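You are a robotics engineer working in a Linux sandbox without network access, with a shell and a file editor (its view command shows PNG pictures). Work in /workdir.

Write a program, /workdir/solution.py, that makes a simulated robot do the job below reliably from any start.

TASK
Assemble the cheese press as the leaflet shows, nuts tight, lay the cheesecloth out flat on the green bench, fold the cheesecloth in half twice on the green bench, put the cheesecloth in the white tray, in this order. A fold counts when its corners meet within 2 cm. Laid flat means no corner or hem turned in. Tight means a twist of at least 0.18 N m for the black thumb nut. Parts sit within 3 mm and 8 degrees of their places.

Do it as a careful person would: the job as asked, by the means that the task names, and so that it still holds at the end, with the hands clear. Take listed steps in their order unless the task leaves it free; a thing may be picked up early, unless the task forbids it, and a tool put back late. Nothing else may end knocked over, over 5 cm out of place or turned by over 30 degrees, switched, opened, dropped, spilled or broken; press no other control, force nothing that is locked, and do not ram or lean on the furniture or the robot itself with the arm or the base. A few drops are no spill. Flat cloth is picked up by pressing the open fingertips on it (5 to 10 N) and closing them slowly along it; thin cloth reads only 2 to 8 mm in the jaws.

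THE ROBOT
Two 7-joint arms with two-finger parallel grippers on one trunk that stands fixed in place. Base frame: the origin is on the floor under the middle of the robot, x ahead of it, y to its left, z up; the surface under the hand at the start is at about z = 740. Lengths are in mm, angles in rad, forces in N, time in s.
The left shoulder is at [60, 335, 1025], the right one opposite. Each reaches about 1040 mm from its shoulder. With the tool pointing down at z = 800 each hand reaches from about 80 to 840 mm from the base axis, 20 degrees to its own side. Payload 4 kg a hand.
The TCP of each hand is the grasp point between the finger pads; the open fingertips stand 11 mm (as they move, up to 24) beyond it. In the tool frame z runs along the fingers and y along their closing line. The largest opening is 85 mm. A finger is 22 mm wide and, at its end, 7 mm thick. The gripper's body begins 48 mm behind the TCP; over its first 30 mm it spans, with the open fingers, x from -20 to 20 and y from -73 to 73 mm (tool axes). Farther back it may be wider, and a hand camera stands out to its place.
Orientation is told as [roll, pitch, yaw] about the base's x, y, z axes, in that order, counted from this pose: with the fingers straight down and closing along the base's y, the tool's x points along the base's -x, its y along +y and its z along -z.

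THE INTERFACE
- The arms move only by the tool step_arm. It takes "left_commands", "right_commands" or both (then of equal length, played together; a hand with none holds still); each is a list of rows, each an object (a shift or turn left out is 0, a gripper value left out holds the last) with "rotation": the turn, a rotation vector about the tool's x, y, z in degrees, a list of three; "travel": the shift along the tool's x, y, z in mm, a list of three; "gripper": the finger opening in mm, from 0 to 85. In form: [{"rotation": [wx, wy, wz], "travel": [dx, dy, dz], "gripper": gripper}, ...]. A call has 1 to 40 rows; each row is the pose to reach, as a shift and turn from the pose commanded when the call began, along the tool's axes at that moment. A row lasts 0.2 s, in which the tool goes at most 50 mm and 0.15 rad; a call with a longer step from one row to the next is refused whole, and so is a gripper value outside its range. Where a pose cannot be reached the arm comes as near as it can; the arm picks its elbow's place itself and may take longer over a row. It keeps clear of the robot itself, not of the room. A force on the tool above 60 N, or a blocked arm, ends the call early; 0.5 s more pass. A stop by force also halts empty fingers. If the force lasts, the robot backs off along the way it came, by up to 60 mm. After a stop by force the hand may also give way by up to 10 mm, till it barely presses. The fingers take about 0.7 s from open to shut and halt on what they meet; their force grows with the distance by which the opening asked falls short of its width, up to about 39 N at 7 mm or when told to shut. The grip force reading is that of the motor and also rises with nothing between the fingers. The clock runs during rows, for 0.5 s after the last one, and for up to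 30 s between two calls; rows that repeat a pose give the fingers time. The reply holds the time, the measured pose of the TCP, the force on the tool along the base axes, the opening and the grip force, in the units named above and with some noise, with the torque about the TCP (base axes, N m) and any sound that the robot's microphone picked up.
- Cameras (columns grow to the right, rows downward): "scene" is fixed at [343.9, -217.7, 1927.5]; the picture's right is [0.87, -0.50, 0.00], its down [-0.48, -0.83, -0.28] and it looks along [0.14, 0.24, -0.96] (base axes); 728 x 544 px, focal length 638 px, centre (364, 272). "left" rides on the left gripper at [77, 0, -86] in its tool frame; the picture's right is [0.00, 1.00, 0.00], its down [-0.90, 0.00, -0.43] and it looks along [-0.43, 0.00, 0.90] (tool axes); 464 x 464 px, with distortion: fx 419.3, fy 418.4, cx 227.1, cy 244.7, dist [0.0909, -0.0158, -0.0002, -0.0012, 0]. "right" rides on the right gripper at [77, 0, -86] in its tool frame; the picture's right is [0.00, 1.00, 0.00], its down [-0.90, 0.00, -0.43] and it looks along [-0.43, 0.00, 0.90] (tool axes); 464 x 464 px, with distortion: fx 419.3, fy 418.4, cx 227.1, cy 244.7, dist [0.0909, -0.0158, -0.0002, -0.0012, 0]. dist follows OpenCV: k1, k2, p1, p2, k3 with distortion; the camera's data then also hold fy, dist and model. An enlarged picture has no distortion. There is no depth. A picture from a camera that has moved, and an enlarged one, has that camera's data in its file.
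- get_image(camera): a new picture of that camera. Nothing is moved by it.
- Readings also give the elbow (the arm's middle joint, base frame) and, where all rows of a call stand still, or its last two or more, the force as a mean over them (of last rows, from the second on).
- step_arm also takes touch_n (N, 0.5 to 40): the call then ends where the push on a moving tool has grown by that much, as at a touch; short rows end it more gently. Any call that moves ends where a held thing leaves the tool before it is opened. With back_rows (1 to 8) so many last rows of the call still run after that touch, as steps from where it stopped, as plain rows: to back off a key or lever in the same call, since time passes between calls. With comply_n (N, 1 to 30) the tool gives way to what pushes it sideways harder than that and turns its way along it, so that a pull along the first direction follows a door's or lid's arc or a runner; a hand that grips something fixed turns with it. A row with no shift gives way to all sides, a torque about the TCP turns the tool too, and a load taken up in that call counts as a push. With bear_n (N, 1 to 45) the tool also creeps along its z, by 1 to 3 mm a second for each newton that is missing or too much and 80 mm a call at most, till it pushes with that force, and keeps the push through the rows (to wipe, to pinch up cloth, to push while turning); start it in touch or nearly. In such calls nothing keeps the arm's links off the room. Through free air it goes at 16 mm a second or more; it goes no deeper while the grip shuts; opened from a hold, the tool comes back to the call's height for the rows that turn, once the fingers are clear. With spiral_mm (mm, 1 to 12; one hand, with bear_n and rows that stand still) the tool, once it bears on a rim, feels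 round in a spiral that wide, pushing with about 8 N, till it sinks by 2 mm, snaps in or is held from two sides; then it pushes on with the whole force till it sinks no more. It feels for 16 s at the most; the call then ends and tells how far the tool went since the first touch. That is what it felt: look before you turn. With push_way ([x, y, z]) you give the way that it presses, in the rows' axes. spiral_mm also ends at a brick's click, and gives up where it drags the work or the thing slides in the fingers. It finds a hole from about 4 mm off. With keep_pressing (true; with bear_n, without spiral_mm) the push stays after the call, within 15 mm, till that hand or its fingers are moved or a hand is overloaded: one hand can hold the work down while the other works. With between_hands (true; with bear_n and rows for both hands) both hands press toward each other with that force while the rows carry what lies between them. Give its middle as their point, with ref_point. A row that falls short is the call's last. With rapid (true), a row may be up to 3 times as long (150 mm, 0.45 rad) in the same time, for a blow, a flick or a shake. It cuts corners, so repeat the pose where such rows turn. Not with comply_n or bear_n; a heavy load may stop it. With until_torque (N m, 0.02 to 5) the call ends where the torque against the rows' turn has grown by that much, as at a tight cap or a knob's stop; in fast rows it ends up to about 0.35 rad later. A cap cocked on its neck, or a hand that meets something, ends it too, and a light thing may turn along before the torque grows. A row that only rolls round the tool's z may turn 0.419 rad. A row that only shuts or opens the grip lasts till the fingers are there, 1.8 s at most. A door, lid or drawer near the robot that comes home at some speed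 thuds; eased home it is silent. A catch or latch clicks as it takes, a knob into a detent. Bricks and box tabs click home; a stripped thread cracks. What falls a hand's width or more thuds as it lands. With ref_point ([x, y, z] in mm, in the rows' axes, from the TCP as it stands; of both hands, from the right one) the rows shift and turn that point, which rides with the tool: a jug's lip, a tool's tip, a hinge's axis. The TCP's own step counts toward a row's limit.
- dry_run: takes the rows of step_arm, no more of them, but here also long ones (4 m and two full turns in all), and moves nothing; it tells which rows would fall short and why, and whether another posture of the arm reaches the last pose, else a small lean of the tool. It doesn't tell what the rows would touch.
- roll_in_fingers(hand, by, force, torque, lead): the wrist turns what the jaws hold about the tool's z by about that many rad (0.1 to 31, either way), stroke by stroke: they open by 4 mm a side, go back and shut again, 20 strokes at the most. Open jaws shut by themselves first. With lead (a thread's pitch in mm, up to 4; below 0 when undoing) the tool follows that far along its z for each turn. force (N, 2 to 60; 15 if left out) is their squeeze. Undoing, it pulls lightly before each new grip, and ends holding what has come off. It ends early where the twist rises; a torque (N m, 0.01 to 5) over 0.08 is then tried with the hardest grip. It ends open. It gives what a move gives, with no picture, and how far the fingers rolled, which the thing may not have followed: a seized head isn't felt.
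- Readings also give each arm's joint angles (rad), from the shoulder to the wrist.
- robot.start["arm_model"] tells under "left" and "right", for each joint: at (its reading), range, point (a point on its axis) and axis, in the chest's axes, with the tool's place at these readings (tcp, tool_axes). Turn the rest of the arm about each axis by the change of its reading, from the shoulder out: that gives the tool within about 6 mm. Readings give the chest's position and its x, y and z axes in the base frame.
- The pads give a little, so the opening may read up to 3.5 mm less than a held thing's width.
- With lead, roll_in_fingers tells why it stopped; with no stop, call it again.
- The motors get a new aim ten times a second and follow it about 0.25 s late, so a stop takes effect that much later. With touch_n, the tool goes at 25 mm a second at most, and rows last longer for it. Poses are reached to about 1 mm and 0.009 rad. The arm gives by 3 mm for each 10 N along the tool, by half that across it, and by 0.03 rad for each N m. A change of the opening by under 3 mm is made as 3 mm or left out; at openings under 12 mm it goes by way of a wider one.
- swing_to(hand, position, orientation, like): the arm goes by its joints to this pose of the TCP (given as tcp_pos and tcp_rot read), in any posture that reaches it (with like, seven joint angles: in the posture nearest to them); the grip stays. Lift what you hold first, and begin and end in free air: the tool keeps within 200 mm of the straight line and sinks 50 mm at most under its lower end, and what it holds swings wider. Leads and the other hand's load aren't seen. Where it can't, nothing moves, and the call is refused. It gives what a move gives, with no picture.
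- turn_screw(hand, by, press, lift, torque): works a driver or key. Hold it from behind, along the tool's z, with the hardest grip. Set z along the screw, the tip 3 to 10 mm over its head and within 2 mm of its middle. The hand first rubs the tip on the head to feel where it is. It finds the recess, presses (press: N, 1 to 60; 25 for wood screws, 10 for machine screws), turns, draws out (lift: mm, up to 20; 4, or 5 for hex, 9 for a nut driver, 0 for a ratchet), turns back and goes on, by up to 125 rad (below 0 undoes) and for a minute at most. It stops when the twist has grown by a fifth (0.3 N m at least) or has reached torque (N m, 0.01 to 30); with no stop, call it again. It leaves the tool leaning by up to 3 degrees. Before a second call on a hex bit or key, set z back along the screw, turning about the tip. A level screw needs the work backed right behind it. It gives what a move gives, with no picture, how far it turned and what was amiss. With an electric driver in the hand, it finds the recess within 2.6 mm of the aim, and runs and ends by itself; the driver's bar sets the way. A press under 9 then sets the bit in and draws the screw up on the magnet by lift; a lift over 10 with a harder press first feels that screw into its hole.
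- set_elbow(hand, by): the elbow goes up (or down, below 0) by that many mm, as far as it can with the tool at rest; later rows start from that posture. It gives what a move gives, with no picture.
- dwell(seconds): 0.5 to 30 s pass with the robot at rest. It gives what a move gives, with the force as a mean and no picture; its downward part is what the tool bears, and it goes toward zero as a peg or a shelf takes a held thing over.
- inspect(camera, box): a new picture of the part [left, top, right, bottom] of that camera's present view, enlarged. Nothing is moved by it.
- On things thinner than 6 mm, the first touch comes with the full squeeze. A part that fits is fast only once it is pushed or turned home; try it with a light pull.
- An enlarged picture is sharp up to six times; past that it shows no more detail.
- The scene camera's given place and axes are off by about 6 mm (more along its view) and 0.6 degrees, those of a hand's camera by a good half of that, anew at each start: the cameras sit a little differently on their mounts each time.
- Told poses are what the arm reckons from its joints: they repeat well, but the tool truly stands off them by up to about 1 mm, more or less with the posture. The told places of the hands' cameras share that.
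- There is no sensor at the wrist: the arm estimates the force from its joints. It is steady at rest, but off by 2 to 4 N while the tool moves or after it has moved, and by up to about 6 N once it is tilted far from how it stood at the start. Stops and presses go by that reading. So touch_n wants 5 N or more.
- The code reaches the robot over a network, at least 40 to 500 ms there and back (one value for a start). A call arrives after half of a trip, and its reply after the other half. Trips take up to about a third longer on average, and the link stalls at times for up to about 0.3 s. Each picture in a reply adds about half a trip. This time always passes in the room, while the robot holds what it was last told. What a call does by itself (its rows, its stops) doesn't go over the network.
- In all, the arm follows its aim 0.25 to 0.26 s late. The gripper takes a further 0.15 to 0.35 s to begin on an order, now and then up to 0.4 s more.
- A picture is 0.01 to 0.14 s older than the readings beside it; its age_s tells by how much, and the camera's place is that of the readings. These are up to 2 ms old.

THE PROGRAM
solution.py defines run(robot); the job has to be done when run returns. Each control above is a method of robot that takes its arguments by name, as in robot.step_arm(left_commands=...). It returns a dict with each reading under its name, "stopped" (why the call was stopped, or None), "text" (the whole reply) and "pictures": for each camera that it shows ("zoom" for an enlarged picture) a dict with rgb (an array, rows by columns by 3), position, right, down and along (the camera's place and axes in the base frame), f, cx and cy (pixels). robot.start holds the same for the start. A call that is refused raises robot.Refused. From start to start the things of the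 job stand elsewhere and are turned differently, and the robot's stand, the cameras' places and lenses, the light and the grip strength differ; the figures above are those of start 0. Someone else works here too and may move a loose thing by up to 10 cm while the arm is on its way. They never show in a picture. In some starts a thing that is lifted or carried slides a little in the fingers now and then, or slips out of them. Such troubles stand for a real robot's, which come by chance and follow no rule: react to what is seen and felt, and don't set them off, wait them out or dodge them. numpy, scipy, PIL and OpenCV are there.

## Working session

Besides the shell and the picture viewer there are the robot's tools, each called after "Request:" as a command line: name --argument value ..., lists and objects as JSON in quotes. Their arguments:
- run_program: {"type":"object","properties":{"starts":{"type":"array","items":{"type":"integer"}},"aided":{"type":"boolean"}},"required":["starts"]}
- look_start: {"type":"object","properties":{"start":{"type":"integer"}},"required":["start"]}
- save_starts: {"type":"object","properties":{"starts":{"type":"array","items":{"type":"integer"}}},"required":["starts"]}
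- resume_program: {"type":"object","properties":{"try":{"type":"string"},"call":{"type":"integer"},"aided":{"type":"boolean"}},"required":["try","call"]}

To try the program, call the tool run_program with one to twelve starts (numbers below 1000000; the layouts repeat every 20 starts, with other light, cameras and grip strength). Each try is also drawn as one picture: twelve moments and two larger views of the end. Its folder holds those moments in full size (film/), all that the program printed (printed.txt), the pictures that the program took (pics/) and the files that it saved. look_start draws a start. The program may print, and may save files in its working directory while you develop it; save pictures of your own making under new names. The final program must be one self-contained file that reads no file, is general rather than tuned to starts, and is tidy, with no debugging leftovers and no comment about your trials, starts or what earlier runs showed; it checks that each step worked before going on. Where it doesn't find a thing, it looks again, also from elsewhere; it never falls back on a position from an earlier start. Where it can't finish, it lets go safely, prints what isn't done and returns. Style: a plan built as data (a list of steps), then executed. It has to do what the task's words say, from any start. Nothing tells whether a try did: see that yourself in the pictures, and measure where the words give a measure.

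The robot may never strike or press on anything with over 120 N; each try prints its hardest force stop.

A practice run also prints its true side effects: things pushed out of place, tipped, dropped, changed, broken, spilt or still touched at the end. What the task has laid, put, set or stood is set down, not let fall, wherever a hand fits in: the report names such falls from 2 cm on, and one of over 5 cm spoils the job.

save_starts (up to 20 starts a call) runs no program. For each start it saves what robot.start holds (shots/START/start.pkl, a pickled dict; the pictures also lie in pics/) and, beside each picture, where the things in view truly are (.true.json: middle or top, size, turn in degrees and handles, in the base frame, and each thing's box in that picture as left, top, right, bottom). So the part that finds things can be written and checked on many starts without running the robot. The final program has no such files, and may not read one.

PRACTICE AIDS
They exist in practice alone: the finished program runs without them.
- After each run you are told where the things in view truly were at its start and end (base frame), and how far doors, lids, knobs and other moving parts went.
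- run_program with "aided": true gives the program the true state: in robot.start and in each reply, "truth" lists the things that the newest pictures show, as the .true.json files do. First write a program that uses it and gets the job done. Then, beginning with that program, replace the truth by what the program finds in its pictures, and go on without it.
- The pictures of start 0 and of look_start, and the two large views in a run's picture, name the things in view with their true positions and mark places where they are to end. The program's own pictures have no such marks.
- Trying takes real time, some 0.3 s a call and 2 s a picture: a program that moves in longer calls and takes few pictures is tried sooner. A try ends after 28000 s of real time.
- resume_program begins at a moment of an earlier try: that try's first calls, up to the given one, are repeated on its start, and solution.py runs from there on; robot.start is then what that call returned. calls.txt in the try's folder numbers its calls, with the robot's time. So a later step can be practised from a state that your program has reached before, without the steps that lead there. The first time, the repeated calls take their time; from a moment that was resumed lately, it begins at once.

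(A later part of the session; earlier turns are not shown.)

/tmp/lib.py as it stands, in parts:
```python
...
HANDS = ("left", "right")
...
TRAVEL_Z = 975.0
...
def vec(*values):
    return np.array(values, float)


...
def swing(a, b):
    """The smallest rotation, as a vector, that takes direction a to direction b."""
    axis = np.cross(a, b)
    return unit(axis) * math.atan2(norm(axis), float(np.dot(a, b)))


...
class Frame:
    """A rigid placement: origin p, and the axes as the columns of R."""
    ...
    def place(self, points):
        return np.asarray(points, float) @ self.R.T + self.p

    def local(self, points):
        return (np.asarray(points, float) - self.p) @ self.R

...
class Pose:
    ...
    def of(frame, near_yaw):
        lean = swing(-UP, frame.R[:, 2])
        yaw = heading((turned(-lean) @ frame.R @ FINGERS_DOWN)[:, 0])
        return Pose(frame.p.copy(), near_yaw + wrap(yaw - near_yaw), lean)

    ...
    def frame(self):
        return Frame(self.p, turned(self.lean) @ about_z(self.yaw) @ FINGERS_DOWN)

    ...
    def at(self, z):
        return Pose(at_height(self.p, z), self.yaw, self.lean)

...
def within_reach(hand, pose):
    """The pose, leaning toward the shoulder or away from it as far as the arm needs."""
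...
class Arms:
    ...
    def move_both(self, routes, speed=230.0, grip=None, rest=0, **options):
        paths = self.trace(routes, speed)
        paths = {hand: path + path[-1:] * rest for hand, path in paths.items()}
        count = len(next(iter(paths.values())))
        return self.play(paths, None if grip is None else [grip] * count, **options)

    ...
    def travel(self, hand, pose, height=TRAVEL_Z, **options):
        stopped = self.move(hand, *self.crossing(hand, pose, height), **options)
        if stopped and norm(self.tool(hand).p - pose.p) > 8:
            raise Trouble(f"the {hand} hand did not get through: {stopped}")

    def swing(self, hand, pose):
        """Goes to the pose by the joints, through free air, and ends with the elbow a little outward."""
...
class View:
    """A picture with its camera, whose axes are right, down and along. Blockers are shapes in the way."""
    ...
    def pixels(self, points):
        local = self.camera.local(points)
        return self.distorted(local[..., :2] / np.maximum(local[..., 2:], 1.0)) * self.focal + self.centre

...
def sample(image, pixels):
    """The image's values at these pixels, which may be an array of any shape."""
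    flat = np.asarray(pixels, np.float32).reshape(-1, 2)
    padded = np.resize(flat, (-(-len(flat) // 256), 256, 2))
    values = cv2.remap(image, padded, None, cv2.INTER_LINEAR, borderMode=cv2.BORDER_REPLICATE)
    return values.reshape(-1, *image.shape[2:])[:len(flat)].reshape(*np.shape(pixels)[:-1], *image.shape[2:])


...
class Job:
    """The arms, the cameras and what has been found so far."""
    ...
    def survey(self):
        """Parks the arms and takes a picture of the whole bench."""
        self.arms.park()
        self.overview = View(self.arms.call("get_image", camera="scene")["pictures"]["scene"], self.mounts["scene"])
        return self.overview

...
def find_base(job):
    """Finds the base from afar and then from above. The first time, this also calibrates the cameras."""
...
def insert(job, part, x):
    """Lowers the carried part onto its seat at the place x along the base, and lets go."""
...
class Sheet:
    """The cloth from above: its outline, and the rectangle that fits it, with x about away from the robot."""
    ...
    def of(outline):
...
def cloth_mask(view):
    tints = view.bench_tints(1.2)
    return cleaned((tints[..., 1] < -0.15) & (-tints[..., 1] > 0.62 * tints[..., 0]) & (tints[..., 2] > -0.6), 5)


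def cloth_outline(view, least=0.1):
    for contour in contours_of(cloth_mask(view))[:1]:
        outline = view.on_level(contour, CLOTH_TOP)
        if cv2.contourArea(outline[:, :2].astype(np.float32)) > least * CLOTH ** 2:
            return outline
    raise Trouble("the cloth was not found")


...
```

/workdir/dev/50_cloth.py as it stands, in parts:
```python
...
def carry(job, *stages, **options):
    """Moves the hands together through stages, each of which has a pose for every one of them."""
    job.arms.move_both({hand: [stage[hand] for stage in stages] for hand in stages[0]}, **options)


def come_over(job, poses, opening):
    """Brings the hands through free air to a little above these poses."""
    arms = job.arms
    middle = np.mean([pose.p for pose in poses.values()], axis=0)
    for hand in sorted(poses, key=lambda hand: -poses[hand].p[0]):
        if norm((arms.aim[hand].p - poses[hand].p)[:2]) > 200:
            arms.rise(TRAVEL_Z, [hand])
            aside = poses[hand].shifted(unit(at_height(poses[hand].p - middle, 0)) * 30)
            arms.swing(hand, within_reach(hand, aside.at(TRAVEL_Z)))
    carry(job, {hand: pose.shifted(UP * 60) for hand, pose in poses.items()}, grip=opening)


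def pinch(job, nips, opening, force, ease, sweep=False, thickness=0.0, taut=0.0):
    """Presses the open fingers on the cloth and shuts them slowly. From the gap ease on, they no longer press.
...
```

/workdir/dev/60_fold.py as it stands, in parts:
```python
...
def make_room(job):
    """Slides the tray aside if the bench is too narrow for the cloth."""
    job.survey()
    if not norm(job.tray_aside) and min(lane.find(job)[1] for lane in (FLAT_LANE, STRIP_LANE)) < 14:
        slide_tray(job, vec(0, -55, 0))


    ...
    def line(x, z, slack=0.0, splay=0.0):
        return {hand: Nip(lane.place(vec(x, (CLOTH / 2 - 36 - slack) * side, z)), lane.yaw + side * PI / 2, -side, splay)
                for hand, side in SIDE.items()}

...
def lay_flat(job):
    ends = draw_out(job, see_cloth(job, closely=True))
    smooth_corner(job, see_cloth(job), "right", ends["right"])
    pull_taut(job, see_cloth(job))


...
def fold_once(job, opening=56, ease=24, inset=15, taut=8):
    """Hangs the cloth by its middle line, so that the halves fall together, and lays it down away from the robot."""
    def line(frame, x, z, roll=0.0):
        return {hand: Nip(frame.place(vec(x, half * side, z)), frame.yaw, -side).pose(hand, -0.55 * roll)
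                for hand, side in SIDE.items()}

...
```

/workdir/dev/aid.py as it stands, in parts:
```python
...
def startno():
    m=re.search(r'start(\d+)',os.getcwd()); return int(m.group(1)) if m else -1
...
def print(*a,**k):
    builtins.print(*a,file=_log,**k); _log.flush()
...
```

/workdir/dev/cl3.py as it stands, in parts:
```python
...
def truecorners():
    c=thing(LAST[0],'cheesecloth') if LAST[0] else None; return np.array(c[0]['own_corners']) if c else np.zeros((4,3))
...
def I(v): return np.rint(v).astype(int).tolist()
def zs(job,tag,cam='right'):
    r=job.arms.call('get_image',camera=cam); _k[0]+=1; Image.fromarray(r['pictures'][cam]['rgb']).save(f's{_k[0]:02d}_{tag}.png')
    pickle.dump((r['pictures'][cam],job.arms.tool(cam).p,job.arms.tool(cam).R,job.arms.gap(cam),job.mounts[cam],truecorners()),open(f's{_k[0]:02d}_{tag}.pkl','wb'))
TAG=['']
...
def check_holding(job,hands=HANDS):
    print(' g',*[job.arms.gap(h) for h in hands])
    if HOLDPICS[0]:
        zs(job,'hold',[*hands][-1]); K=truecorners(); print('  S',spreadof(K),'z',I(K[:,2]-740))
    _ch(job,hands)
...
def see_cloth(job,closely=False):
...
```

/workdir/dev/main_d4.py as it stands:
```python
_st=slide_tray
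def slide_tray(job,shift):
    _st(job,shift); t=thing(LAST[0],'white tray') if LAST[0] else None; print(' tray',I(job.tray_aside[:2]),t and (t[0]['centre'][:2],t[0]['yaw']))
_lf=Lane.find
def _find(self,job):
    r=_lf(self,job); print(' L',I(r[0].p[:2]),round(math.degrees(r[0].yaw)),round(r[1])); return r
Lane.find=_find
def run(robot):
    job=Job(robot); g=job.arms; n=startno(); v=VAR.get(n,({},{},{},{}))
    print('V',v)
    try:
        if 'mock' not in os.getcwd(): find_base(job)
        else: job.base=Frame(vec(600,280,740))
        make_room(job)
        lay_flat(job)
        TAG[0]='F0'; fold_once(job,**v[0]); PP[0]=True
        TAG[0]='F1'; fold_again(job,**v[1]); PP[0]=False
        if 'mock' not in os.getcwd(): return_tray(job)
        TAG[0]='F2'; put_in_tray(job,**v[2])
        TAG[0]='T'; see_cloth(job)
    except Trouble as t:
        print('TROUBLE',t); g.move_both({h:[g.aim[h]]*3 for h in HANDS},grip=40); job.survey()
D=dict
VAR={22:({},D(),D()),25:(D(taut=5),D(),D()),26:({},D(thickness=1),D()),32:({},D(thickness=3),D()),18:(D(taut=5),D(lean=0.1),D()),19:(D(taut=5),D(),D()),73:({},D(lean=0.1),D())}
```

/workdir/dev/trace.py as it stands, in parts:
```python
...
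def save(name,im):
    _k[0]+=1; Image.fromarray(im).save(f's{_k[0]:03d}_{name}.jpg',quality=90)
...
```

```bash
cd /workdir; f=$(ls -d runs/056_* | head -1)/solution.py; awk '/^def pinch\(/,/^def check_holding/' $f | head -26; awk '/^def fold_once/,/^def end_nips/' $f; for r in 056 057 058; do grep -h '^V' runs/${r}_*/log.txt | cut -c1-80; done
```

```text
def pinch(job, nips, opening, force, sweep=False, thickness=0.0, step=6):
    """Presses the open fingers on the cloth and shuts them slowly.

    With sweep the inner finger stays put. The hand rolls so that it stands higher than the outer one by thickness.
    """
    def pose(hand, gap, reach):
        shut = nips[hand].moved((gap - opening) / 2 * sweep, thickness / 2).pose(hand, -thickness / (max(gap, 14) + 7))
        return shut.shifted(UP * 11 * math.sin(norm(shut.lean)) + shut.frame.R[:, 2] * (TIP - reach))

    arms, reach = job.arms, fingertip(opening)
    touch = {hand: pose(hand, opening, reach) for hand in nips}
    come_over(job, touch, opening)
    carry(job, *({hand: touch[hand].shifted(UP * rise) for hand in nips} for rise in (40, 8, 4, 1)), grip=opening)
    arms.play({hand: [arms.aim[hand]] * 4 for hand in nips}, bear_n=force)
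    gaps = [*np.linspace(opening, 14, math.ceil((opening - 14) / step) + 1)[1:], 0, 0, 0, 0]
    for _ in range(4):
        paths = {hand: [pose(hand, gap, 0.3 * reach + 0.7 * fingertip(gap + step)).shifted(arms.aim[hand].p - touch[hand].p)
                        for gap in gaps] for hand in nips}
        if not arms.play(paths, gaps, bear_n=force):
            break
        left = max(arms.gap(hand) for hand in nips)
        touch = {hand: pose(hand, left, 0.3 * reach + 0.7 * fingertip(left)) for hand in nips}
        gaps = [gap for gap in gaps if gap < left - 3 or gap == 0]
    check_holding(job, nips)


def fold_once(job):
    """Hangs the cloth by its middle line, so that the halves fall together, and lays it down away from the robot."""
    def line(frame, x, z, roll=0.0, half=130):
        return {hand: Nip(frame.place(vec(x, half * side, z)), frame.yaw, -side).pose(hand, -0.55 * roll)
                for hand, side in SIDE.items()}

    sheet = see_cloth(job)
    strip = find_lane(job, 105, 100, 172, STRIP_SPOT)
    left, right = (np.mean(sheet.span(0, y), axis=0) for y in (122, -122))
    middle = Frame(at_height((left + right) / 2, BENCH + 2), about_z((heading(left - right) - PI / 2 + sheet.frame.yaw) / 2))
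    pinch(job, {hand: Nip(middle.place(vec(0, 128 * side, 0)), middle.yaw, -side) for hand, side in SIDE.items()}, 48, 8)
    hang, end = CLOTH / 2 - 16, CLOTH / 4 - 24
    carry(job, line(middle, 0, 23), line(middle, 0, hang + 49), speed=130)
    carry(job, line(strip, end - hang - 85, hang + 51), speed=130, rest=2)
    check_holding(job)
    carry(job, line(strip, end - hang - 85, hang - 2), line(strip, end - hang - 15, hang - 27),
          line(strip, end - 50, 45, 0.7), line(strip, end - 12, 12, 1), line(strip, end, 8, 1), speed=120, rest=1)
    ahead, aims = strip.R[:, 0], job.arms.aim
    open_along(job, dict.fromkeys(HANDS, ahead + UP * 0.52), 30)
    carry(job, *({hand: within_reach(hand, aims[hand].shifted(shift)) for hand in HANDS}
                 for shift in (ahead * 14, ahead * 24 + UP * 30)), speed=100)


def fold_again(job, opening=44, outside=5, short=38):
    """Carries the right end of the strip over onto its left end and smooths it down there."""
    def end(far, near):
        inward = unit(near - far)
        return {"left": Nip(at_height(far + inward * 18, BENCH), sheet.frame.yaw - PI / 2, 1, 0.2),
                "right": Nip(at_height(near - inward * 16, BENCH), sheet.frame.yaw - PI / 2, 1, -0.28)}

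    def stage(share, up):
        return posed({hand: held[hand].toward(goals[hand].moved(short), share) for hand in HANDS}, up=up)

    sheet = see_cloth(job)
    far_right, far_left, near_left, near_right = sheet.corners
    goals = end(far_left, near_left)
    held = scoop(job, end(far_right, near_right), opening, force=18, outside=outside, thickness=1.0)
    way = norm(goals["left"].point - held["left"].point) - short
    carry(job, stage(0.04, 18), stage(0.42, 0.42 * way), stage(0.58, 0.42 * way), stage(0.88, 12 + 0.12 * way), speed=110)
    check_holding(job)
    carry(job, stage(1, 12), speed=60, rest=1)
    open_along(job, dict.fromkeys(HANDS, sheet.frame.R[:, 1]), 40)
    lift_off(job)
    behind = {hand: Nip(goal.point, goal.out + PI, -goal.camera, goal.splay).moved(-52) for hand, goal in goals.items()}
    carry(job, {hand: nip.moved(up=37).opened(hand, 0) for hand, nip in behind.items()}, grip=0, rest=3)
    carry(job, *({hand: nip.moved(up=up).opened(hand, 0) for hand, nip in behind.items()} for up in (13, 7, 4)), speed=100)
    wipe_outward(job, behind, 0, 44)


def put_in_tray(job, opening=44, force=16, thickness=2.5, height=72):
    """Takes the folded cloth by its spine and draws it over the tray's rim, so that its layers trail in order."""
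    def place(x, z):
        return {"right": Nip(tray.p + along(way) * x + UP * z, way, 1).pose("right")}

    sheet = see_cloth(job)
    tray = see_tray(job)
    spine = Nip(at_height(sheet.span(1, 0)[0], BENCH), sheet.frame.yaw - PI / 2, 1)
    way = nearest_yaw(tray.yaw, (spine.out + heading(tray.p - spine.point)) / 2, PI / 2)
    held = scoop(job, {"right": spine}, opening, force, outside=5, thickness=thickness)
    carry(job, posed(held, 12, 22), posed(held, 45, height), speed=70)
    check_holding(job, held)
    carry(job, place(-150, height), place(-70, height), place(0, height - 12), place(35, 30), place(45, 14), speed=80, rest=1)
    check_holding(job, held)
    open_along(job, {"right": along(way)}, 36)
    lift_off(job, held, 70)


# ---------------------------------------------------------------- carrying out a plan

@dataclass
class Step:
    """One step of the plan. Its action checks its own result and raises Trouble if that is not right."""
    name: str
    action: object
    arguments: tuple = ()
    tries: int = 4


def recover(job):
    """Sets down what is carried and takes the hands up, open, from wherever they were stopped."""
    arms = job.arms
    for hand in HANDS:
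        arms.resync(hand)
    if job.carried is not None:
        part = job.carried[0]
        arms.grip("left", 0)
        if arms.gap("left") > part.width - 3.5:
            set_down(job)
        job.carried = None
    if "right_still pressing with" in arms.reading:
        release_base(job)
    for hand in HANDS:
        if arms.tool(hand).p[2] < 930:
            arms.grip(hand, min(85.0, max(arms.gap(hand) + 14, 30)))
            arms.move(hand, within_reach(hand, arms.aim[hand].at(950)), speed=120)


def attempt(job, step):
    """Tries a step till it works or its tries are used up. Returns whether it worked."""
    for _ in range(step.tries):
        try:
            step.action(job, *step.arguments)
            return True
        except Trouble as trouble:
            print(f"{step.name}: {trouble}")
        try:
            recover(job)
        except Trouble as trouble:
            print(f"clearing up: {trouble}")
    return False
import pickle
from PIL import Image
np.set_printoptions(precision=1,suppress=True,linewidth=200)
def proj(c,P):
    d=np.asarray(P,float)-c['position']; z=d@c['along']
    return np.stack([c['cx']+c['f']*(d@c['right'])/z,c['cy']+c['f']*(d@c['down'])/z],-1)
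def things(T):
    if isinstance(T,dict): T=T.get('scene',T)
    if isinstance(T,dict): T=T['things']
    return T
def thing(r,n):
    return [t for t in things(r['truth']) if t['name']==n]
_k=[0]
def snap(g,name,c,half=220,z=760):
    sc=g.robot.start['pictures']['scene'] if 'scene' in g.robot.start['pictures'] else SC[0]
    P=np.array([[c[0]+a*half,c[1]+b*half,z] for a in(-1,1) for b in(-1,1)]); u=proj(sc,P)
    box=np.clip([*u.min(0),*u.max(0)],0,[728,544,728,544])
    r=g.call('inspect',camera='scene',box=[int(x) for x in box])
    _k[0]+=1; Image.fromarray(r['pictures']['zoom']['rgb']).save(f's{_k[0]:02d}_{name}.png')
    return r
SC=[None]
def hsnap(g,name,h):
    r=g.call('get_image',camera=h)
    _k[0]+=1; Image.fromarray(r['pictures'][h]['rgb']).save(f's{_k[0]:02d}_{name}.png')
    return r
def state(g,tag,hands=HANDS):
    print(tag,'t',g.reading['time_s'],*[f"{h[0]}: {g.tool(h).p} F{g.force(h)} gap {g.gap(h)} grip {g.reading[h+'_grasp_force']}" for h in hands], g.reading['stopped'] or '')
import os,re
def startno():
    m=re.search(r'start(\d+)',os.getcwd()); return int(m.group(1)) if m else -1
def cloth(r):
    c=thing(r,'cheesecloth')
    if not c: print('no cloth'); return None
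    c=c[0]; print('   cloth',np.array(c['own_corners']).astype(int).tolist(),'top',c['top_z'],'open',c['lies_open']); return np.array(c['own_corners'])
import builtins
_log=open('log.txt','a')
def print(*a,**k):
    builtins.print(*a,file=_log,**k); _log.flush()
_call=Arms.call
def _logged(self,name,**k):
    try: r=_call(self,name,**k)
    except Trouble as e:
        print('  !!',e); raise
    self.ncall=getattr(self,'ncall',0)+1
    if 'left_tcp_pos' in r:
        extra=[l for l in r['text'].split('\n') if not re.match(r'(left_|right_|chest|time_s|(left|right) joints allow)',l)]
        extra=[l.split('; the commanded')[0] for l in extra if 'as much as was asked' not in l and 'amount asked' not in l and not l.startswith('picture')]
        if extra: print(f'  #{self.ncall} {name}:',' | '.join(extra)[:400])
        if any('short' in l for l in extra): print('     q',np.array(r['left_joint angles']).round(2).tolist(),np.array(r['right_joint angles']).round(2).tolist())
    return r
Arms.call=_logged
LAST=[None]
_call2=Arms.call
def _keepreply(self,name,**k):
    r=_call2(self,name,**k)
    if r.get('pictures') and 'truth' in r: LAST[0]=r
    return r
Arms.call=_keepreply
J=[None]
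_init=Job.__init__
def _i(self,robot): _init(self,robot); J[0]=self
Job.__init__=_i
def truecorners():
    c=thing(LAST[0],'cheesecloth') if LAST[0] else None; return np.array(c[0]['own_corners']) if c else np.zeros((4,3))
def spreadof(K): return '%d/%d'%tuple(round(max(norm((a-b)[:n]) for a in K for b in K)) for n in(2,3))
def I(v): return np.rint(v).astype(int).tolist()
def zs(job,tag,cam='right'):
    r=job.arms.call('get_image',camera=cam); _k[0]+=1; Image.fromarray(r['pictures'][cam]['rgb']).save(f's{_k[0]:02d}_{tag}.png')
    pickle.dump((r['pictures'][cam],job.arms.tool(cam).p,job.arms.tool(cam).R,job.arms.gap(cam),job.mounts[cam],truecorners()),open(f's{_k[0]:02d}_{tag}.pkl','wb'))
TAG=['']
_zoom=Job.zoom
def _z(self,*a):
    v=_zoom(self,*a); _k[0]+=1; Image.fromarray(v.rgb).save(f's{_k[0]:02d}_z{TAG[0]}.png')
    pickle.dump((LAST[0] and LAST[0]['pictures'].get('zoom'),self.mounts['scene'],truecorners()),open(f's{_k[0]:02d}_z{TAG[0]}.pkl','wb')); return v
Job.zoom=_z
_ch=check_holding
def check_holding(job,hands=HANDS):
    print(' g',*[job.arms.gap(h) for h in hands])
    if HOLDPICS[0]:
        zs(job,'hold',[*hands][-1]); K=truecorners(); print('  S',spreadof(K),'z',I(K[:,2]-740))
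    _ch(job,hands)
HOLDPICS=[False]
_pinch=pinch
def pinch(job,nips,*a,**k):
    K=truecorners(); out=[]
    for n in nips.values():
        D=Frame(n.moved(a[0]/2).point,about_z(n.out)).local(K); out+=[[I(d[:2]) for d in D if norm(d[:2])<35]]
    print(' b',*out); _pinch(job,nips,*a,**k)
_see=see_cloth
def see_cloth(job):
    s=_see(job); K=truecorners(); L=s.frame.local(K); c=thing(LAST[0],'cheesecloth') if LAST[0] else None; t=TAG[0]
    if t=='F0': print('F0',I(s.size),'K',*[I(l) for l in L],'open',c and c[0]['lies_open'])
    if t=='F1': print('F1',I(s.size),'miss',I((K[0]-K[3])@s.frame.R),I((K[1]-K[2])@s.frame.R))
    if t in('F2','T'):
        D=(K-K.mean(0))@s.frame.R; print(t,I(s.size),'SPREAD',spreadof(K),'x',I(D[:,0]),'y',I(D[:,1]),'z',I(K[:,2]-740))
    TAG[0]=''; return s
_sm=smooth_corner
def smooth_corner(job,sheet,hand,nip):
    local = Frame(nip.point, about_z(nip.out)).local(sheet.outline)
    print(' e',round(float((truecorners()[3]-nip.point)@along(nip.out))),round(local[np.abs(local[:, 1] + 4 * nip.camera) < 9, 0].max(initial=0))); _sm(job,sheet,hand,nip)
def calib(job):
    if not LAST[0]: return
    true=View(job.arms.robot.start['pictures']['scene']); t=(thing(LAST[0],'white tray') or thing(LAST[0],'cloth tray'))
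    job.survey(); s=see_tray(job); t=(thing(LAST[0],'white tray') or thing(LAST[0],'cloth tray'))[0]; print('tray err',(s.p-vec(*t.get('centre',t.get('top'))))[:2])
def variant():
    f='/workdir/dev/counter'; v=int(open(f).read()); open(f,'w').write(str(v+1)); return v
def run(robot):
    job=Job(robot); g=job.arms; n=startno(); v=VAR.get(n,{})
    print('V',v)
    try:
        if 'mock' not in os.getcwd(): find_base(job); find_tray(job)
        zs(job,'tray','left'); calib(job)
        lay_flat(job)
        TAG[0]='F0'; fold_once(job)
        TAG[0]='F1'; HOLDPICS[0]=True; fold_again(job)
        TAG[0]='F2'; put_in_tray(job,**v)
        TAG[0]='T'; see_cloth(job)
    except Trouble as t:
        print('TROUBLE',t); g.move_both({h:[g.aim[h]]*3 for h in HANDS},grip=40); job.survey()
VAR={213:{},233:dict(opening=30),74:{},94:dict(height=58),76:dict(opening=30,height=85),60:{},63:dict(force=9)}
V {}
V {'opening': 30}
V {}
V {'force': 9}
V {}
V {'opening': 30, 'height': 85}
V {'height': 58}
V {'wipe': 'w'}
V {'wipe': 's'}
V {'wipe': 'w'}
V {'wipe': 's'}
V {'wipe': 'w'}
V {'wipe': 's'}
V {'wipe': 'w', 'roll': 0.7}
V ({}, {'roll': 0.8, 'wait': 5}, {'opening': 26, 'ease': 14})
V ({'opening': 56, 'ease': 24}, {}, {'opening': 26, 'ease': 14})
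V ({}, {}, {})
V ({'opening': 56, 'ease': 24}, {'wait': 5}, {})
V ({}, {'roll': 0.8}, {'opening': 38})
V ({'opening': 56, 'ease': 24}, {'roll': 0, 'wait': 5}, {'opening': 38})
V ({}, {'roll': 0.4}, {})
```

```bash
cd /workdir; python3 - <<'E'
from PIL import Image, ImageDraw
import glob
W=Image.new('RGB',(1600,1000))
for k,r in enumerate((18,22,25,26,32,73,19)):
  for j,h in enumerate('LR'):
    i=Image.open(glob.glob(f'runs/059_start{r}/*pinch{h}.png')[0]).crop((80,150,380,400)).resize((320,267)); ImageDraw.Draw(i).text((5,5),f'{r}{h}',fill='red'); n=k*2+j; W.paste(i,(n%4*320,n//4*250))
W.crop((0,0,1280,1000)).save('v/a.png')
E
```

```text
(no output)
```

View /workdir/v/a.png

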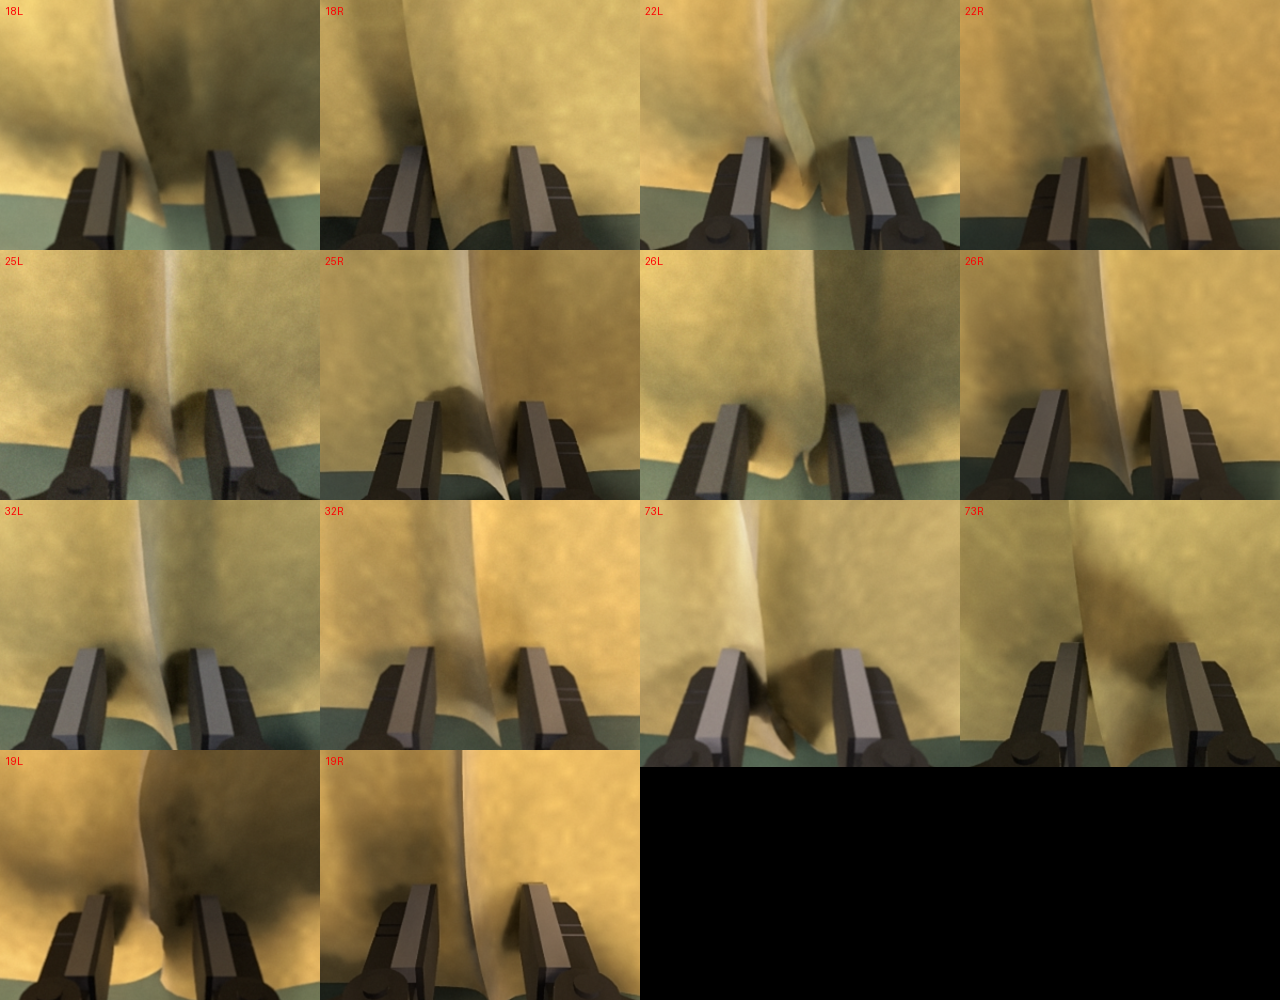

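```bash
cd /workdir; cat dev/[1-5][0-9]_*.py > /tmp/lib.py; cat > /tmp/rect.py <<'E'
import sys,glob,pickle; sys.path.insert(0,'/tmp')
from lib import *
from PIL import Image, ImageDraw
def rect(f,half=190,px=1.0,gain=5,K=None):
    pic,m,K0=pickle.load(open(f,'rb')); v=View(pic,m); s=Sheet.of(cloth_outline(v))
    g=np.arange(-half,half,px); X,Y=np.meshgrid(-g,-g,indexing='ij'); P=s.frame.place(np.stack([X,Y,0*X],-1))
    im=sample(v.smooth,v.pixels(P)); mk=sample(cloth_mask(v),v.pixels(P))>0
    L=np.log(im.mean(-1)+4); Lb=cv2.GaussianBlur(L*mk,(0,0),2.2)/np.maximum(cv2.GaussianBlur(mk*1.0,(0,0),2.2),.01); Lb=np.clip(128+(Lb-np.median(Lb[mk]))*gain*255,0,255)
    out=np.where(mk[...,None],Lb[...,None],im*0.6); return Image.fromarray(out.astype(np.uint8))
if __name__=='__main__':
    fs=sum([sorted(glob.glob(a)) for a in sys.argv[1:]],[]); W=Image.new('RGB',(380*4,380*((len(fs)+3)//4)))
    for k,f in enumerate(fs):
        i=rect(f); ImageDraw.Draw(i).text((3,3),f[5:],fill='red'); W.paste(i,(k%4*380,k//4*380))
    W.save('v/a.png')
E
python3 /tmp/rect.py runs/061_start{18,26,32,73}/s01_z.pkl runs/061_start{18,26,32,73}/*zF0.pkl
```

```text
(no output)
```

View /workdir/v/a.png

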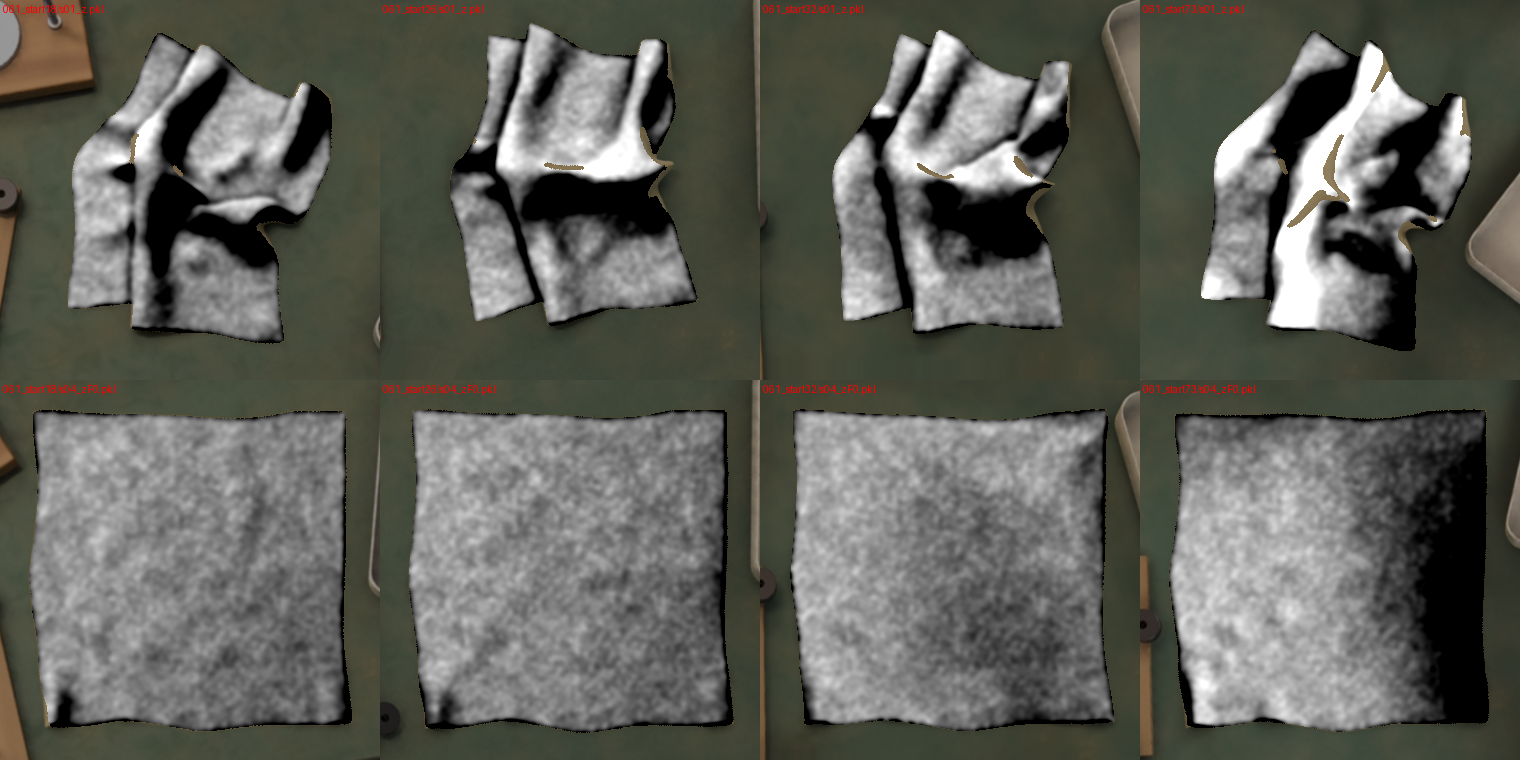

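```bash
cd /workdir; python3 - <<'E'
s=open('dev/50_cloth.py').read()
s=s.replace('''            arms.swing(hand, within_reach(hand, aside.at(TRAVEL_Z)))
''','''            try:
                arms.swing(hand, within_reach(hand, aside.at(TRAVEL_Z)))
            except Trouble:
                arms.travel(hand, within_reach(hand, aside.at(TRAVEL_Z)))
''')
open('dev/50_cloth.py','w').write(s)
s=open('dev/60_fold.py').read()
s=s.replace('''    carry(job, line(middle, 0, 23), line(middle, 0, hang + 49), speed=130)
''','''    probe1(job, "pin", middle)
    carry(job, line(middle, 0, 23), line(middle, 0, 60), speed=130)
    probe1(job, "up", middle)
    carry(job, line(middle, 0, hang + 49), speed=130)
''').replace('''    check_holding(job)
    carry(job, line(strip, end - hang - 85, hang - 2)''','''    check_holding(job)
    probe1(job, "hang", strip)
    carry(job, line(strip, end - hang - 85, hang - 2)''').replace('''    ahead, aims = strip.R[:, 0], job.arms.aim
''','''    probe1(job, "laid", strip)
    ahead, aims = strip.R[:, 0], job.arms.aim
''')
open('dev/60_fold.py','w').write(s)
open('dev/cl3.py','a').write('''
def probe1(job,tag,F):
    if not P1[0]: return
    zs(job,tag+'L','left'); zs(job,tag+'R','right'); D=F.local(truecorners())
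    if tag in('pin','up'): print(' ',tag,'R',I([D[0,0],D[3,0]]),'L',I([D[1,0],D[2,0]]),'z',I(D[:,2]))
    else: print(' ',tag,'R',I(D[0]-D[3]),'L',I(D[1]-D[2]))
P1=[False]
''')
open('dev/main_d5.py','w').write(open('dev/main_d4.py').read().split('def run')[0]+'''def run(robot):
    job=Job(robot); g=job.arms; n=startno(); v=VAR.get(n,{})
    print('V',v)
    try:
        if 'mock' not in os.getcwd(): find_base(job)
        else: job.base=Frame(vec(600,280,740))
        if n in(18,26,32): make_room(job)
        lay_flat(job)
        TAG[0]='F0'; P1[0]=True; fold_once(job,**v)
        TAG[0]='F1'; see_cloth(job)
    except Trouble as t:
        print('TROUBLE',t); g.move_both({h:[g.aim[h]]*3 for h in HANDS},grip=40); job.survey()
D=dict
VAR={18:D(taut=5),26:{},32:D(opening=52,ease=14,taut=0,inset=27),73:D(opening=52,ease=14,taut=0,inset=27),74:D(opening=54,ease=16,taut=3,inset=7),76:D(opening=54,ease=16,taut=3,inset=7),60:D(opening=54,ease=16,taut=0,inset=48)}
''')
E
dev/build.sh dev/aid.py dev/cl3.py dev/main_d5.py; python3 dev/mock.py 60 2>&1 | tail -5
```

```text
60 calls 71 F1 [245, 206] miss [245, 23, 0] [292, -8, 0]
```

Request:
run_program --starts '[18,26,32,73,74,76,60]' --aided true

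```text
start 18: the program ran to its end; ended at 242 s after 101 calls; force stops 0; side effects: none; picture: runs/062_start18/film.png
truly, at the start (base frame, mm): cheese press base middle [626.0, 271.0, 810.0], turned -68.0 degrees; cheese hoop middle [423.0, 442.0, 775.0], turned 85.0 degrees; wooden follower middle [430.0, 326.0, 784.0], turned 25.0 degrees; press bar middle [314.0, 368.0, 766.0], turned -87.0 degrees; black thumb nut middle [294.0, 229.0, 757.0], turned -166.0 degrees; black thumb nut middle [478.0, 220.0, 757.0], turned -41.0 degrees; cheesecloth middle [527.0, 39.0, 749.0], its own corners [[652.0, -75.0, 741.0], [677.0, 108.0, 741.0], [388.0, 136.0, 741.0], [402.0, -82.0, 741.0]], 59% lying open; green bench top [663.0, -120.0, 740.0], turned -90.0 degrees; cloth tray top [518.0, -263.0, 744.0], turned -105.0 degrees; white tray middle [518.0, -263.0, 755.0], turned -105.0 degrees; press parts board middle [386.0, 336.0, 748.0], turned -87.0 degrees
truly, at the end (base frame, mm): cheese press base middle [626.0, 271.0, 810.0], turned -68.0 degrees; cheese hoop middle [423.0, 442.0, 775.0], turned 85.0 degrees; wooden follower middle [430.0, 326.0, 784.0], turned 25.0 degrees; press bar middle [314.0, 368.0, 766.0], turned -87.0 degrees; black thumb nut middle [294.0, 229.0, 757.0], turned -166.0 degrees; black thumb nut middle [478.0, 220.0, 757.0], turned -41.0 degrees; cheesecloth middle [421.0, 19.0, 742.0], its own corners [[362.0, -141.0, 741.0], [348.0, 172.0, 741.0], [332.0, 167.0, 741.0], [352.0, -147.0, 742.0]], 52% lying open; green bench top [663.0, -120.0, 740.0], turned -90.0 degrees; cloth tray top [504.0, -311.0, 744.0], turned -105.0 degrees; brown shorts middle [661.0, -582.0, 772.0], its own corners (two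 of the hem, then the upper outer ends) [[618.0, -543.0, 741.0], [638.0, -649.0, 741.0], [666.0, -660.0, 763.0], [575.0, -550.0, 741.0]], the middle of its top edge [675.0, -662.0, 791.0], 21% lying open; press parts board middle [386.0, 336.0, 748.0], turned -87.0 degrees; white tray middle [504.0, -311.0, 755.0], turned -105.0 degrees

start 26: the program ran to its end; ended at 236 s after 101 calls; force stops 0; side effects: cloth tray was pushed out of place; picture: runs/062_start26/film.png
truly, at the start (base frame, mm): cheese press base middle [635.0, 329.0, 810.0], turned 163.0 degrees; cheese hoop middle [440.0, 410.0, 775.0], turned -90.0 degrees; wooden follower middle [440.0, 300.0, 784.0], turned -90.0 degrees; press bar middle [292.0, 408.0, 755.0], turned 90.0 degrees; black thumb nut middle [341.0, 179.0, 750.0], turned -99.0 degrees; black thumb nut middle [363.0, 243.0, 757.0], turned -157.0 degrees; cheesecloth middle [522.0, -5.0, 749.0], its own corners [[639.0, -109.0, 741.0], [669.0, 60.0, 741.0], [385.0, 95.0, 741.0], [389.0, -127.0, 741.0]], 57% lying open; green bench top [663.0, -120.0, 740.0], turned -90.0 degrees; cloth tray top [576.0, -262.0, 744.0], turned -93.0 degrees; white tray middle [576.0, -262.0, 755.0], turned -93.0 degrees; press parts board middle [400.0, 325.0, 748.0], turned -90.0 degrees
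truly, at the end (base frame, mm): cheese press base middle [635.0, 329.0, 810.0], turned 163.0 degrees; cheese hoop middle [440.0, 410.0, 775.0], turned -90.0 degrees; wooden follower middle [440.0, 300.0, 784.0], turned -90.0 degrees; press bar middle [292.0, 408.0, 755.0], turned 90.0 degrees; black thumb nut middle [341.0, 179.0, 750.0], turned -99.0 degrees; black thumb nut middle [363.0, 243.0, 757.0], turned -157.0 degrees; cheesecloth middle [466.0, -7.0, 742.0], its own corners [[398.0, -169.0, 741.0], [388.0, 144.0, 742.0], [393.0, 152.0, 741.0], [391.0, -162.0, 742.0]], 51% lying open; green bench top [663.0, -120.0, 740.0], turned -90.0 degrees; cloth tray top [573.0, -316.0, 744.0], turned -93.0 degrees; brown shorts middle [661.0, -582.0, 772.0], its own corners (two of the hem, then the upper outer ends) [[618.0, -543.0, 741.0], [638.0, -650.0, 741.0], [666.0, -661.0, 763.0], [575.0, -550.0, 741.0]], the middle of its top edge [674.0, -662.0, 791.0], 21% lying open; press parts board middle [400.0, 325.0, 748.0], turned -90.0 degrees; white tray middle [573.0, -316.0, 755.0], turned -93.0 degrees

start 32: the program ran to its end; ended at 250 s after 100 calls; force stops 0; side effects: cloth tray was pushed out of place; picture: runs/062_start32/film.png
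truly, at the start (base frame, mm): cheese press base middle [630.0, 204.0, 810.0], turned -85.0 degrees; cheese hoop middle [436.0, 295.0, 775.0], turned -86.0 degrees; wooden follower middle [408.0, 177.0, 784.0], turned 0.0 degrees; press bar middle [303.0, 100.0, 756.0], turned 94.0 degrees; black thumb nut middle [488.0, 80.0, 757.0], turned 83.0 degrees; black thumb nut middle [500.0, 184.0, 757.0], turned -114.0 degrees; cheesecloth middle [525.0, -115.0, 750.0], its own corners [[632.0, -209.0, 741.0], [678.0, -65.0, 741.0], [391.0, -12.0, 741.0], [388.0, -231.0, 741.0]], 56% lying open; green bench top [663.0, -220.0, 740.0], turned -90.0 degrees; cloth tray top [598.0, -360.0, 744.0], turned -71.0 degrees; press parts board middle [402.0, 207.0, 748.0], turned -86.0 degrees; white tray middle [598.0, -360.0, 755.0], turned -71.0 degrees
truly, at the end (base frame, mm): cheese press base middle [630.0, 204.0, 810.0], turned -85.0 degrees; cheese hoop middle [436.0, 295.0, 775.0], turned -86.0 degrees; wooden follower middle [408.0, 177.0, 784.0], turned 0.0 degrees; press bar middle [303.0, 100.0, 756.0], turned 94.0 degrees; black thumb nut middle [488.0, 80.0, 757.0], turned 83.0 degrees; black thumb nut middle [500.0, 184.0, 757.0], turned -114.0 degrees; cheesecloth middle [448.0, -114.0, 742.0], its own corners [[369.0, -274.0, 743.0], [377.0, 43.0, 742.0], [377.0, 45.0, 744.0], [370.0, -271.0, 745.0]], 51% lying open; green bench top [663.0, -220.0, 740.0], turned -90.0 degrees; cloth tray top [615.0, -411.0, 744.0], turned -70.0 degrees; brown shorts middle [661.0, -682.0, 772.0], its own corners (two of the hem, then the upper outer ends) [[618.0, -643.0, 741.0], [638.0, -749.0, 741.0], [666.0, -760.0, 763.0], [575.0, -650.0, 741.0]], the middle of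 its top edge [675.0, -762.0, 791.0], 21% lying open; white tray middle [615.0, -411.0, 755.0], turned -70.0 degrees

start 73: the program ran to its end; ended at 209 s after 89 calls; force stops 0; side effects: none; picture: runs/062_start73/film.png
truly, at the start (base frame, mm): cheese press base middle [640.0, 304.0, 810.0], turned -148.0 degrees; cheese hoop middle [421.0, 391.0, 775.0], turned 24.0 degrees; wooden follower middle [395.0, 248.0, 784.0], turned 89.0 degrees; press bar middle [312.0, 312.0, 766.0], turned -88.0 degrees; black thumb nut middle [290.0, 170.0, 757.0], turned 18.0 degrees; black thumb nut middle [415.0, 147.0, 757.0], turned 173.0 degrees; cheesecloth middle [509.0, -70.0, 751.0], its own corners [[639.0, -145.0, 741.0], [651.0, 20.0, 741.0], [358.0, 10.0, 741.0], [401.0, -207.0, 741.0]], 59% lying open; green bench top [663.0, -170.0, 740.0], turned -90.0 degrees; cloth tray top [595.0, -349.0, 744.0], turned -102.0 degrees; press parts board middle [383.0, 280.0, 748.0], turned -88.0 degrees; white tray middle [595.0, -349.0, 755.0], turned -102.0 degrees
truly, at the end (base frame, mm): cheese press base middle [640.0, 304.0, 810.0], turned -148.0 degrees; cheese hoop middle [421.0, 391.0, 775.0], turned 24.0 degrees; wooden follower middle [395.0, 248.0, 784.0], turned 89.0 degrees; press bar middle [312.0, 312.0, 766.0], turned -88.0 degrees; black thumb nut middle [290.0, 170.0, 757.0], turned 18.0 degrees; black thumb nut middle [415.0, 147.0, 757.0], turned 173.0 degrees; cheesecloth middle [374.0, -56.0, 742.0], its own corners [[301.0, -216.0, 741.0], [298.0, 96.0, 741.0], [297.0, 99.0, 741.0], [299.0, -214.0, 743.0]], 50% lying open; green bench top [663.0, -170.0, 740.0], turned -90.0 degrees; cloth tray top [595.0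, -349.0, 744.0], turned -102.0 degrees; brown shorts middle [661.0, -632.0, 772.0], its own corners (two of the hem, then the upper outer ends) [[618.0, -593.0, 741.0], [638.0, -699.0, 741.0], [666.0, -710.0, 763.0], [575.0, -600.0, 741.0]], the middle of its top edge [675.0, -712.0, 791.0], 21% lying open; white tray middle [595.0, -349.0, 755.0], turned -102.0 degrees; press parts board middle [383.0, 280.0, 748.0], turned -88.0 degrees

start 74: the program ran to its end; ended at 217 s after 90 calls; force stops 0; side effects: none; picture: runs/062_start74/film.png
truly, at the start (base frame, mm): cheese press base middle [592.0, 342.0, 810.0], turned -40.0 degrees; cheese hoop middle [401.0, 391.0, 775.0], turned 178.0 degrees; wooden follower middle [389.0, 296.0, 784.0], turned -90.0 degrees; press bar middle [279.0, 356.0, 766.0], turned -90.0 degrees; black thumb nut middle [256.0, 187.0, 757.0], turned -122.0 degrees; black thumb nut middle [349.0, 216.0, 757.0], turned -90.0 degrees; cheesecloth middle [412.0, 29.0, 749.0], its own corners [[541.0, -58.0, 741.0], [555.0, 101.0, 741.0], [262.0, 113.0, 741.0], [296.0, -108.0, 741.0]], 57% lying open; green bench top [613.0, -120.0, 740.0], turned -90.0 degrees; cloth tray top [527.0, -323.0, 744.0], turned -87.0 degrees; press parts board middle [349.0, 321.0, 748.0], turned -90.0 degrees; white tray middle [527.0, -323.0, 755.0], turned -87.0 degrees
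truly, at the end (base frame, mm): cheese press base middle [592.0, 342.0, 810.0], turned -40.0 degrees; cheese hoop middle [401.0, 391.0, 775.0], turned 178.0 degrees; wooden follower middle [389.0, 296.0, 784.0], turned -90.0 degrees; press bar middle [279.0, 356.0, 766.0], turned -90.0 degrees; black thumb nut middle [256.0, 187.0, 757.0], turned -122.0 degrees; black thumb nut middle [349.0, 216.0, 757.0], turned -90.0 degrees; cheesecloth middle [414.0, -13.0, 742.0], its own corners [[348.0, -176.0, 741.0], [322.0, 137.0, 741.0], [324.0, 129.0, 742.0], [368.0, -182.0, 741.0]], 51% lying open; green bench top [613.0, -120.0, 740.0], turned -90.0 degrees; cloth tray top [527.0, -323.0, 744.0], turned -87.0 degrees; brown shorts middle [611.0, -582.0, 772.0], its own corners (two of the hem, then the upper outer ends) [[568.0, -543.0, 741.0], [588.0, -649.0, 741.0], [616.0, -661.0, 763.0], [525.0, -550.0, 741.0]], the middle of its top edge [625.0, -662.0, 791.0], 21% lying open; press parts board middle [349.0, 321.0, 748.0], turned -90.0 degrees; white tray middle [527.0, -323.0, 755.0], turned -87.0 degrees

start 76: the program ran to its end; ended at 226 s after 90 calls; force stops 0; side effects: none; picture: runs/062_start76/film.png
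truly, at the start (base frame, mm): cheese press base middle [620.0, 285.0, 810.0], turned -95.0 degrees; cheese hoop middle [362.0, 386.0, 775.0], turned -10.0 degrees; wooden follower middle [378.0, 273.0, 784.0], turned -89.0 degrees; press bar middle [267.0, 331.0, 766.0], turned -89.0 degrees; black thumb nut middle [274.0, 191.0, 757.0], turned -89.0 degrees; black thumb nut middle [386.0, 178.0, 757.0], turned 67.0 degrees; cheesecloth middle [482.0, 20.0, 748.0], its own corners [[615.0, -100.0, 741.0], [625.0, 99.0, 741.0], [332.0, 100.0, 741.0], [369.0, -115.0, 741.0]], 59% lying open; green bench top [613.0, -120.0, 740.0], turned -90.0 degrees; cloth tray top [455.0, -320.0, 744.0], turned -83.0 degrees; press parts board middle [338.0, 298.0, 748.0], turned -89.0 degrees; white tray middle [455.0, -320.0, 755.0], turned -83.0 degrees
truly, at the end (base frame, mm): cheese press base middle [620.0, 285.0, 810.0], turned -95.0 degrees; cheese hoop middle [362.0, 386.0, 775.0], turned -10.0 degrees; wooden follower middle [378.0, 273.0, 784.0], turned -89.0 degrees; press bar middle [267.0, 331.0, 766.0], turned -89.0 degrees; black thumb nut middle [274.0, 191.0, 757.0], turned -89.0 degrees; black thumb nut middle [386.0, 178.0, 757.0], turned 67.0 degrees; cheesecloth middle [315.0, -23.0, 742.0], its own corners [[255.0, -185.0, 741.0], [228.0, 127.0, 741.0], [229.0, 125.0, 742.0], [251.0, -189.0, 743.0]], 51% lying open; green bench top [613.0, -120.0, 740.0], turned -90.0 degrees; cloth tray top [455.0, -320.0, 744.0], turned -83.0 degrees; brown shorts middle [611.0, -582.0, 772.0], its own corners (two of the hem, then the upper outer ends) [[568.0, -543.0, 741.0], [588.0, -650.0, 741.0], [616.0, -661.0, 763.0], [525.0, -550.0, 741.0]], the middle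 of its top edge [624.0, -662.0, 791.0], 21% lying open; white tray middle [455.0, -320.0, 755.0], turned -83.0 degrees; press parts board middle [338.0, 298.0, 748.0], turned -89.0 degrees

start 60: the program ran to its end; ended at 215 s after 89 calls; force stops 0; side effects: none; picture: runs/062_start60/film.png
truly, at the start (base frame, mm): cheese press base middle [691.0, 265.0, 810.0], turned 153.0 degrees; cheese hoop middle [528.0, 439.0, 774.0], turned -159.0 degrees; wooden follower middle [490.0, 300.0, 784.0], turned -90.0 degrees; press bar middle [380.0, 360.0, 766.0], turned -90.0 degrees; black thumb nut middle [342.0, 231.0, 753.0], turned 102.0 degrees; black thumb nut middle [532.0, 227.0, 757.0], turned 11.0 degrees; cheesecloth middle [504.0, -19.0, 748.0], its own corners [[641.0, -134.0, 741.0], [645.0, 66.0, 741.0], [355.0, 63.0, 741.0], [389.0, -156.0, 742.0]], 61% lying open; green bench top [713.0, -120.0, 740.0], turned -90.0 degrees; cloth tray top [678.0, -311.0, 744.0], turned -81.0 degrees; press parts board middle [450.0, 325.0, 748.0], turned -90.0 degrees; white tray middle [678.0, -311.0, 755.0], turned -81.0 degrees
truly, at the end (base frame, mm): cheese press base middle [691.0, 265.0, 810.0], turned 153.0 degrees; cheese hoop middle [528.0, 439.0, 774.0], turned -159.0 degrees; wooden follower middle [490.0, 300.0, 784.0], turned -90.0 degrees; press bar middle [380.0, 360.0, 766.0], turned -90.0 degrees; black thumb nut middle [342.0, 231.0, 753.0], turned 102.0 degrees; black thumb nut middle [532.0, 227.0, 757.0], turned 11.0 degrees; cheesecloth middle [419.0, -16.0, 742.0], its own corners [[344.0, -173.0, 741.0], [343.0, 140.0, 741.0], [341.0, 135.0, 741.0], [350.0, -176.0, 742.0]], 51% lying open; green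 bench top [713.0, -120.0, 740.0], turned -90.0 degrees; cloth tray top [678.0, -311.0, 744.0], turned -81.0 degrees; brown shorts middle [711.0, -582.0, 772.0], its own corners (two of the hem, then the upper outer ends) [[668.0, -543.0, 741.0], [688.0, -650.0, 741.0], [716.0, -661.0, 763.0], [625.0, -550.0, 741.0]], the middle of its top edge [724.0, -662.0, 791.0], 21% lying open; press parts board middle [450.0, 325.0, 748.0], turned -90.0 degrees
```

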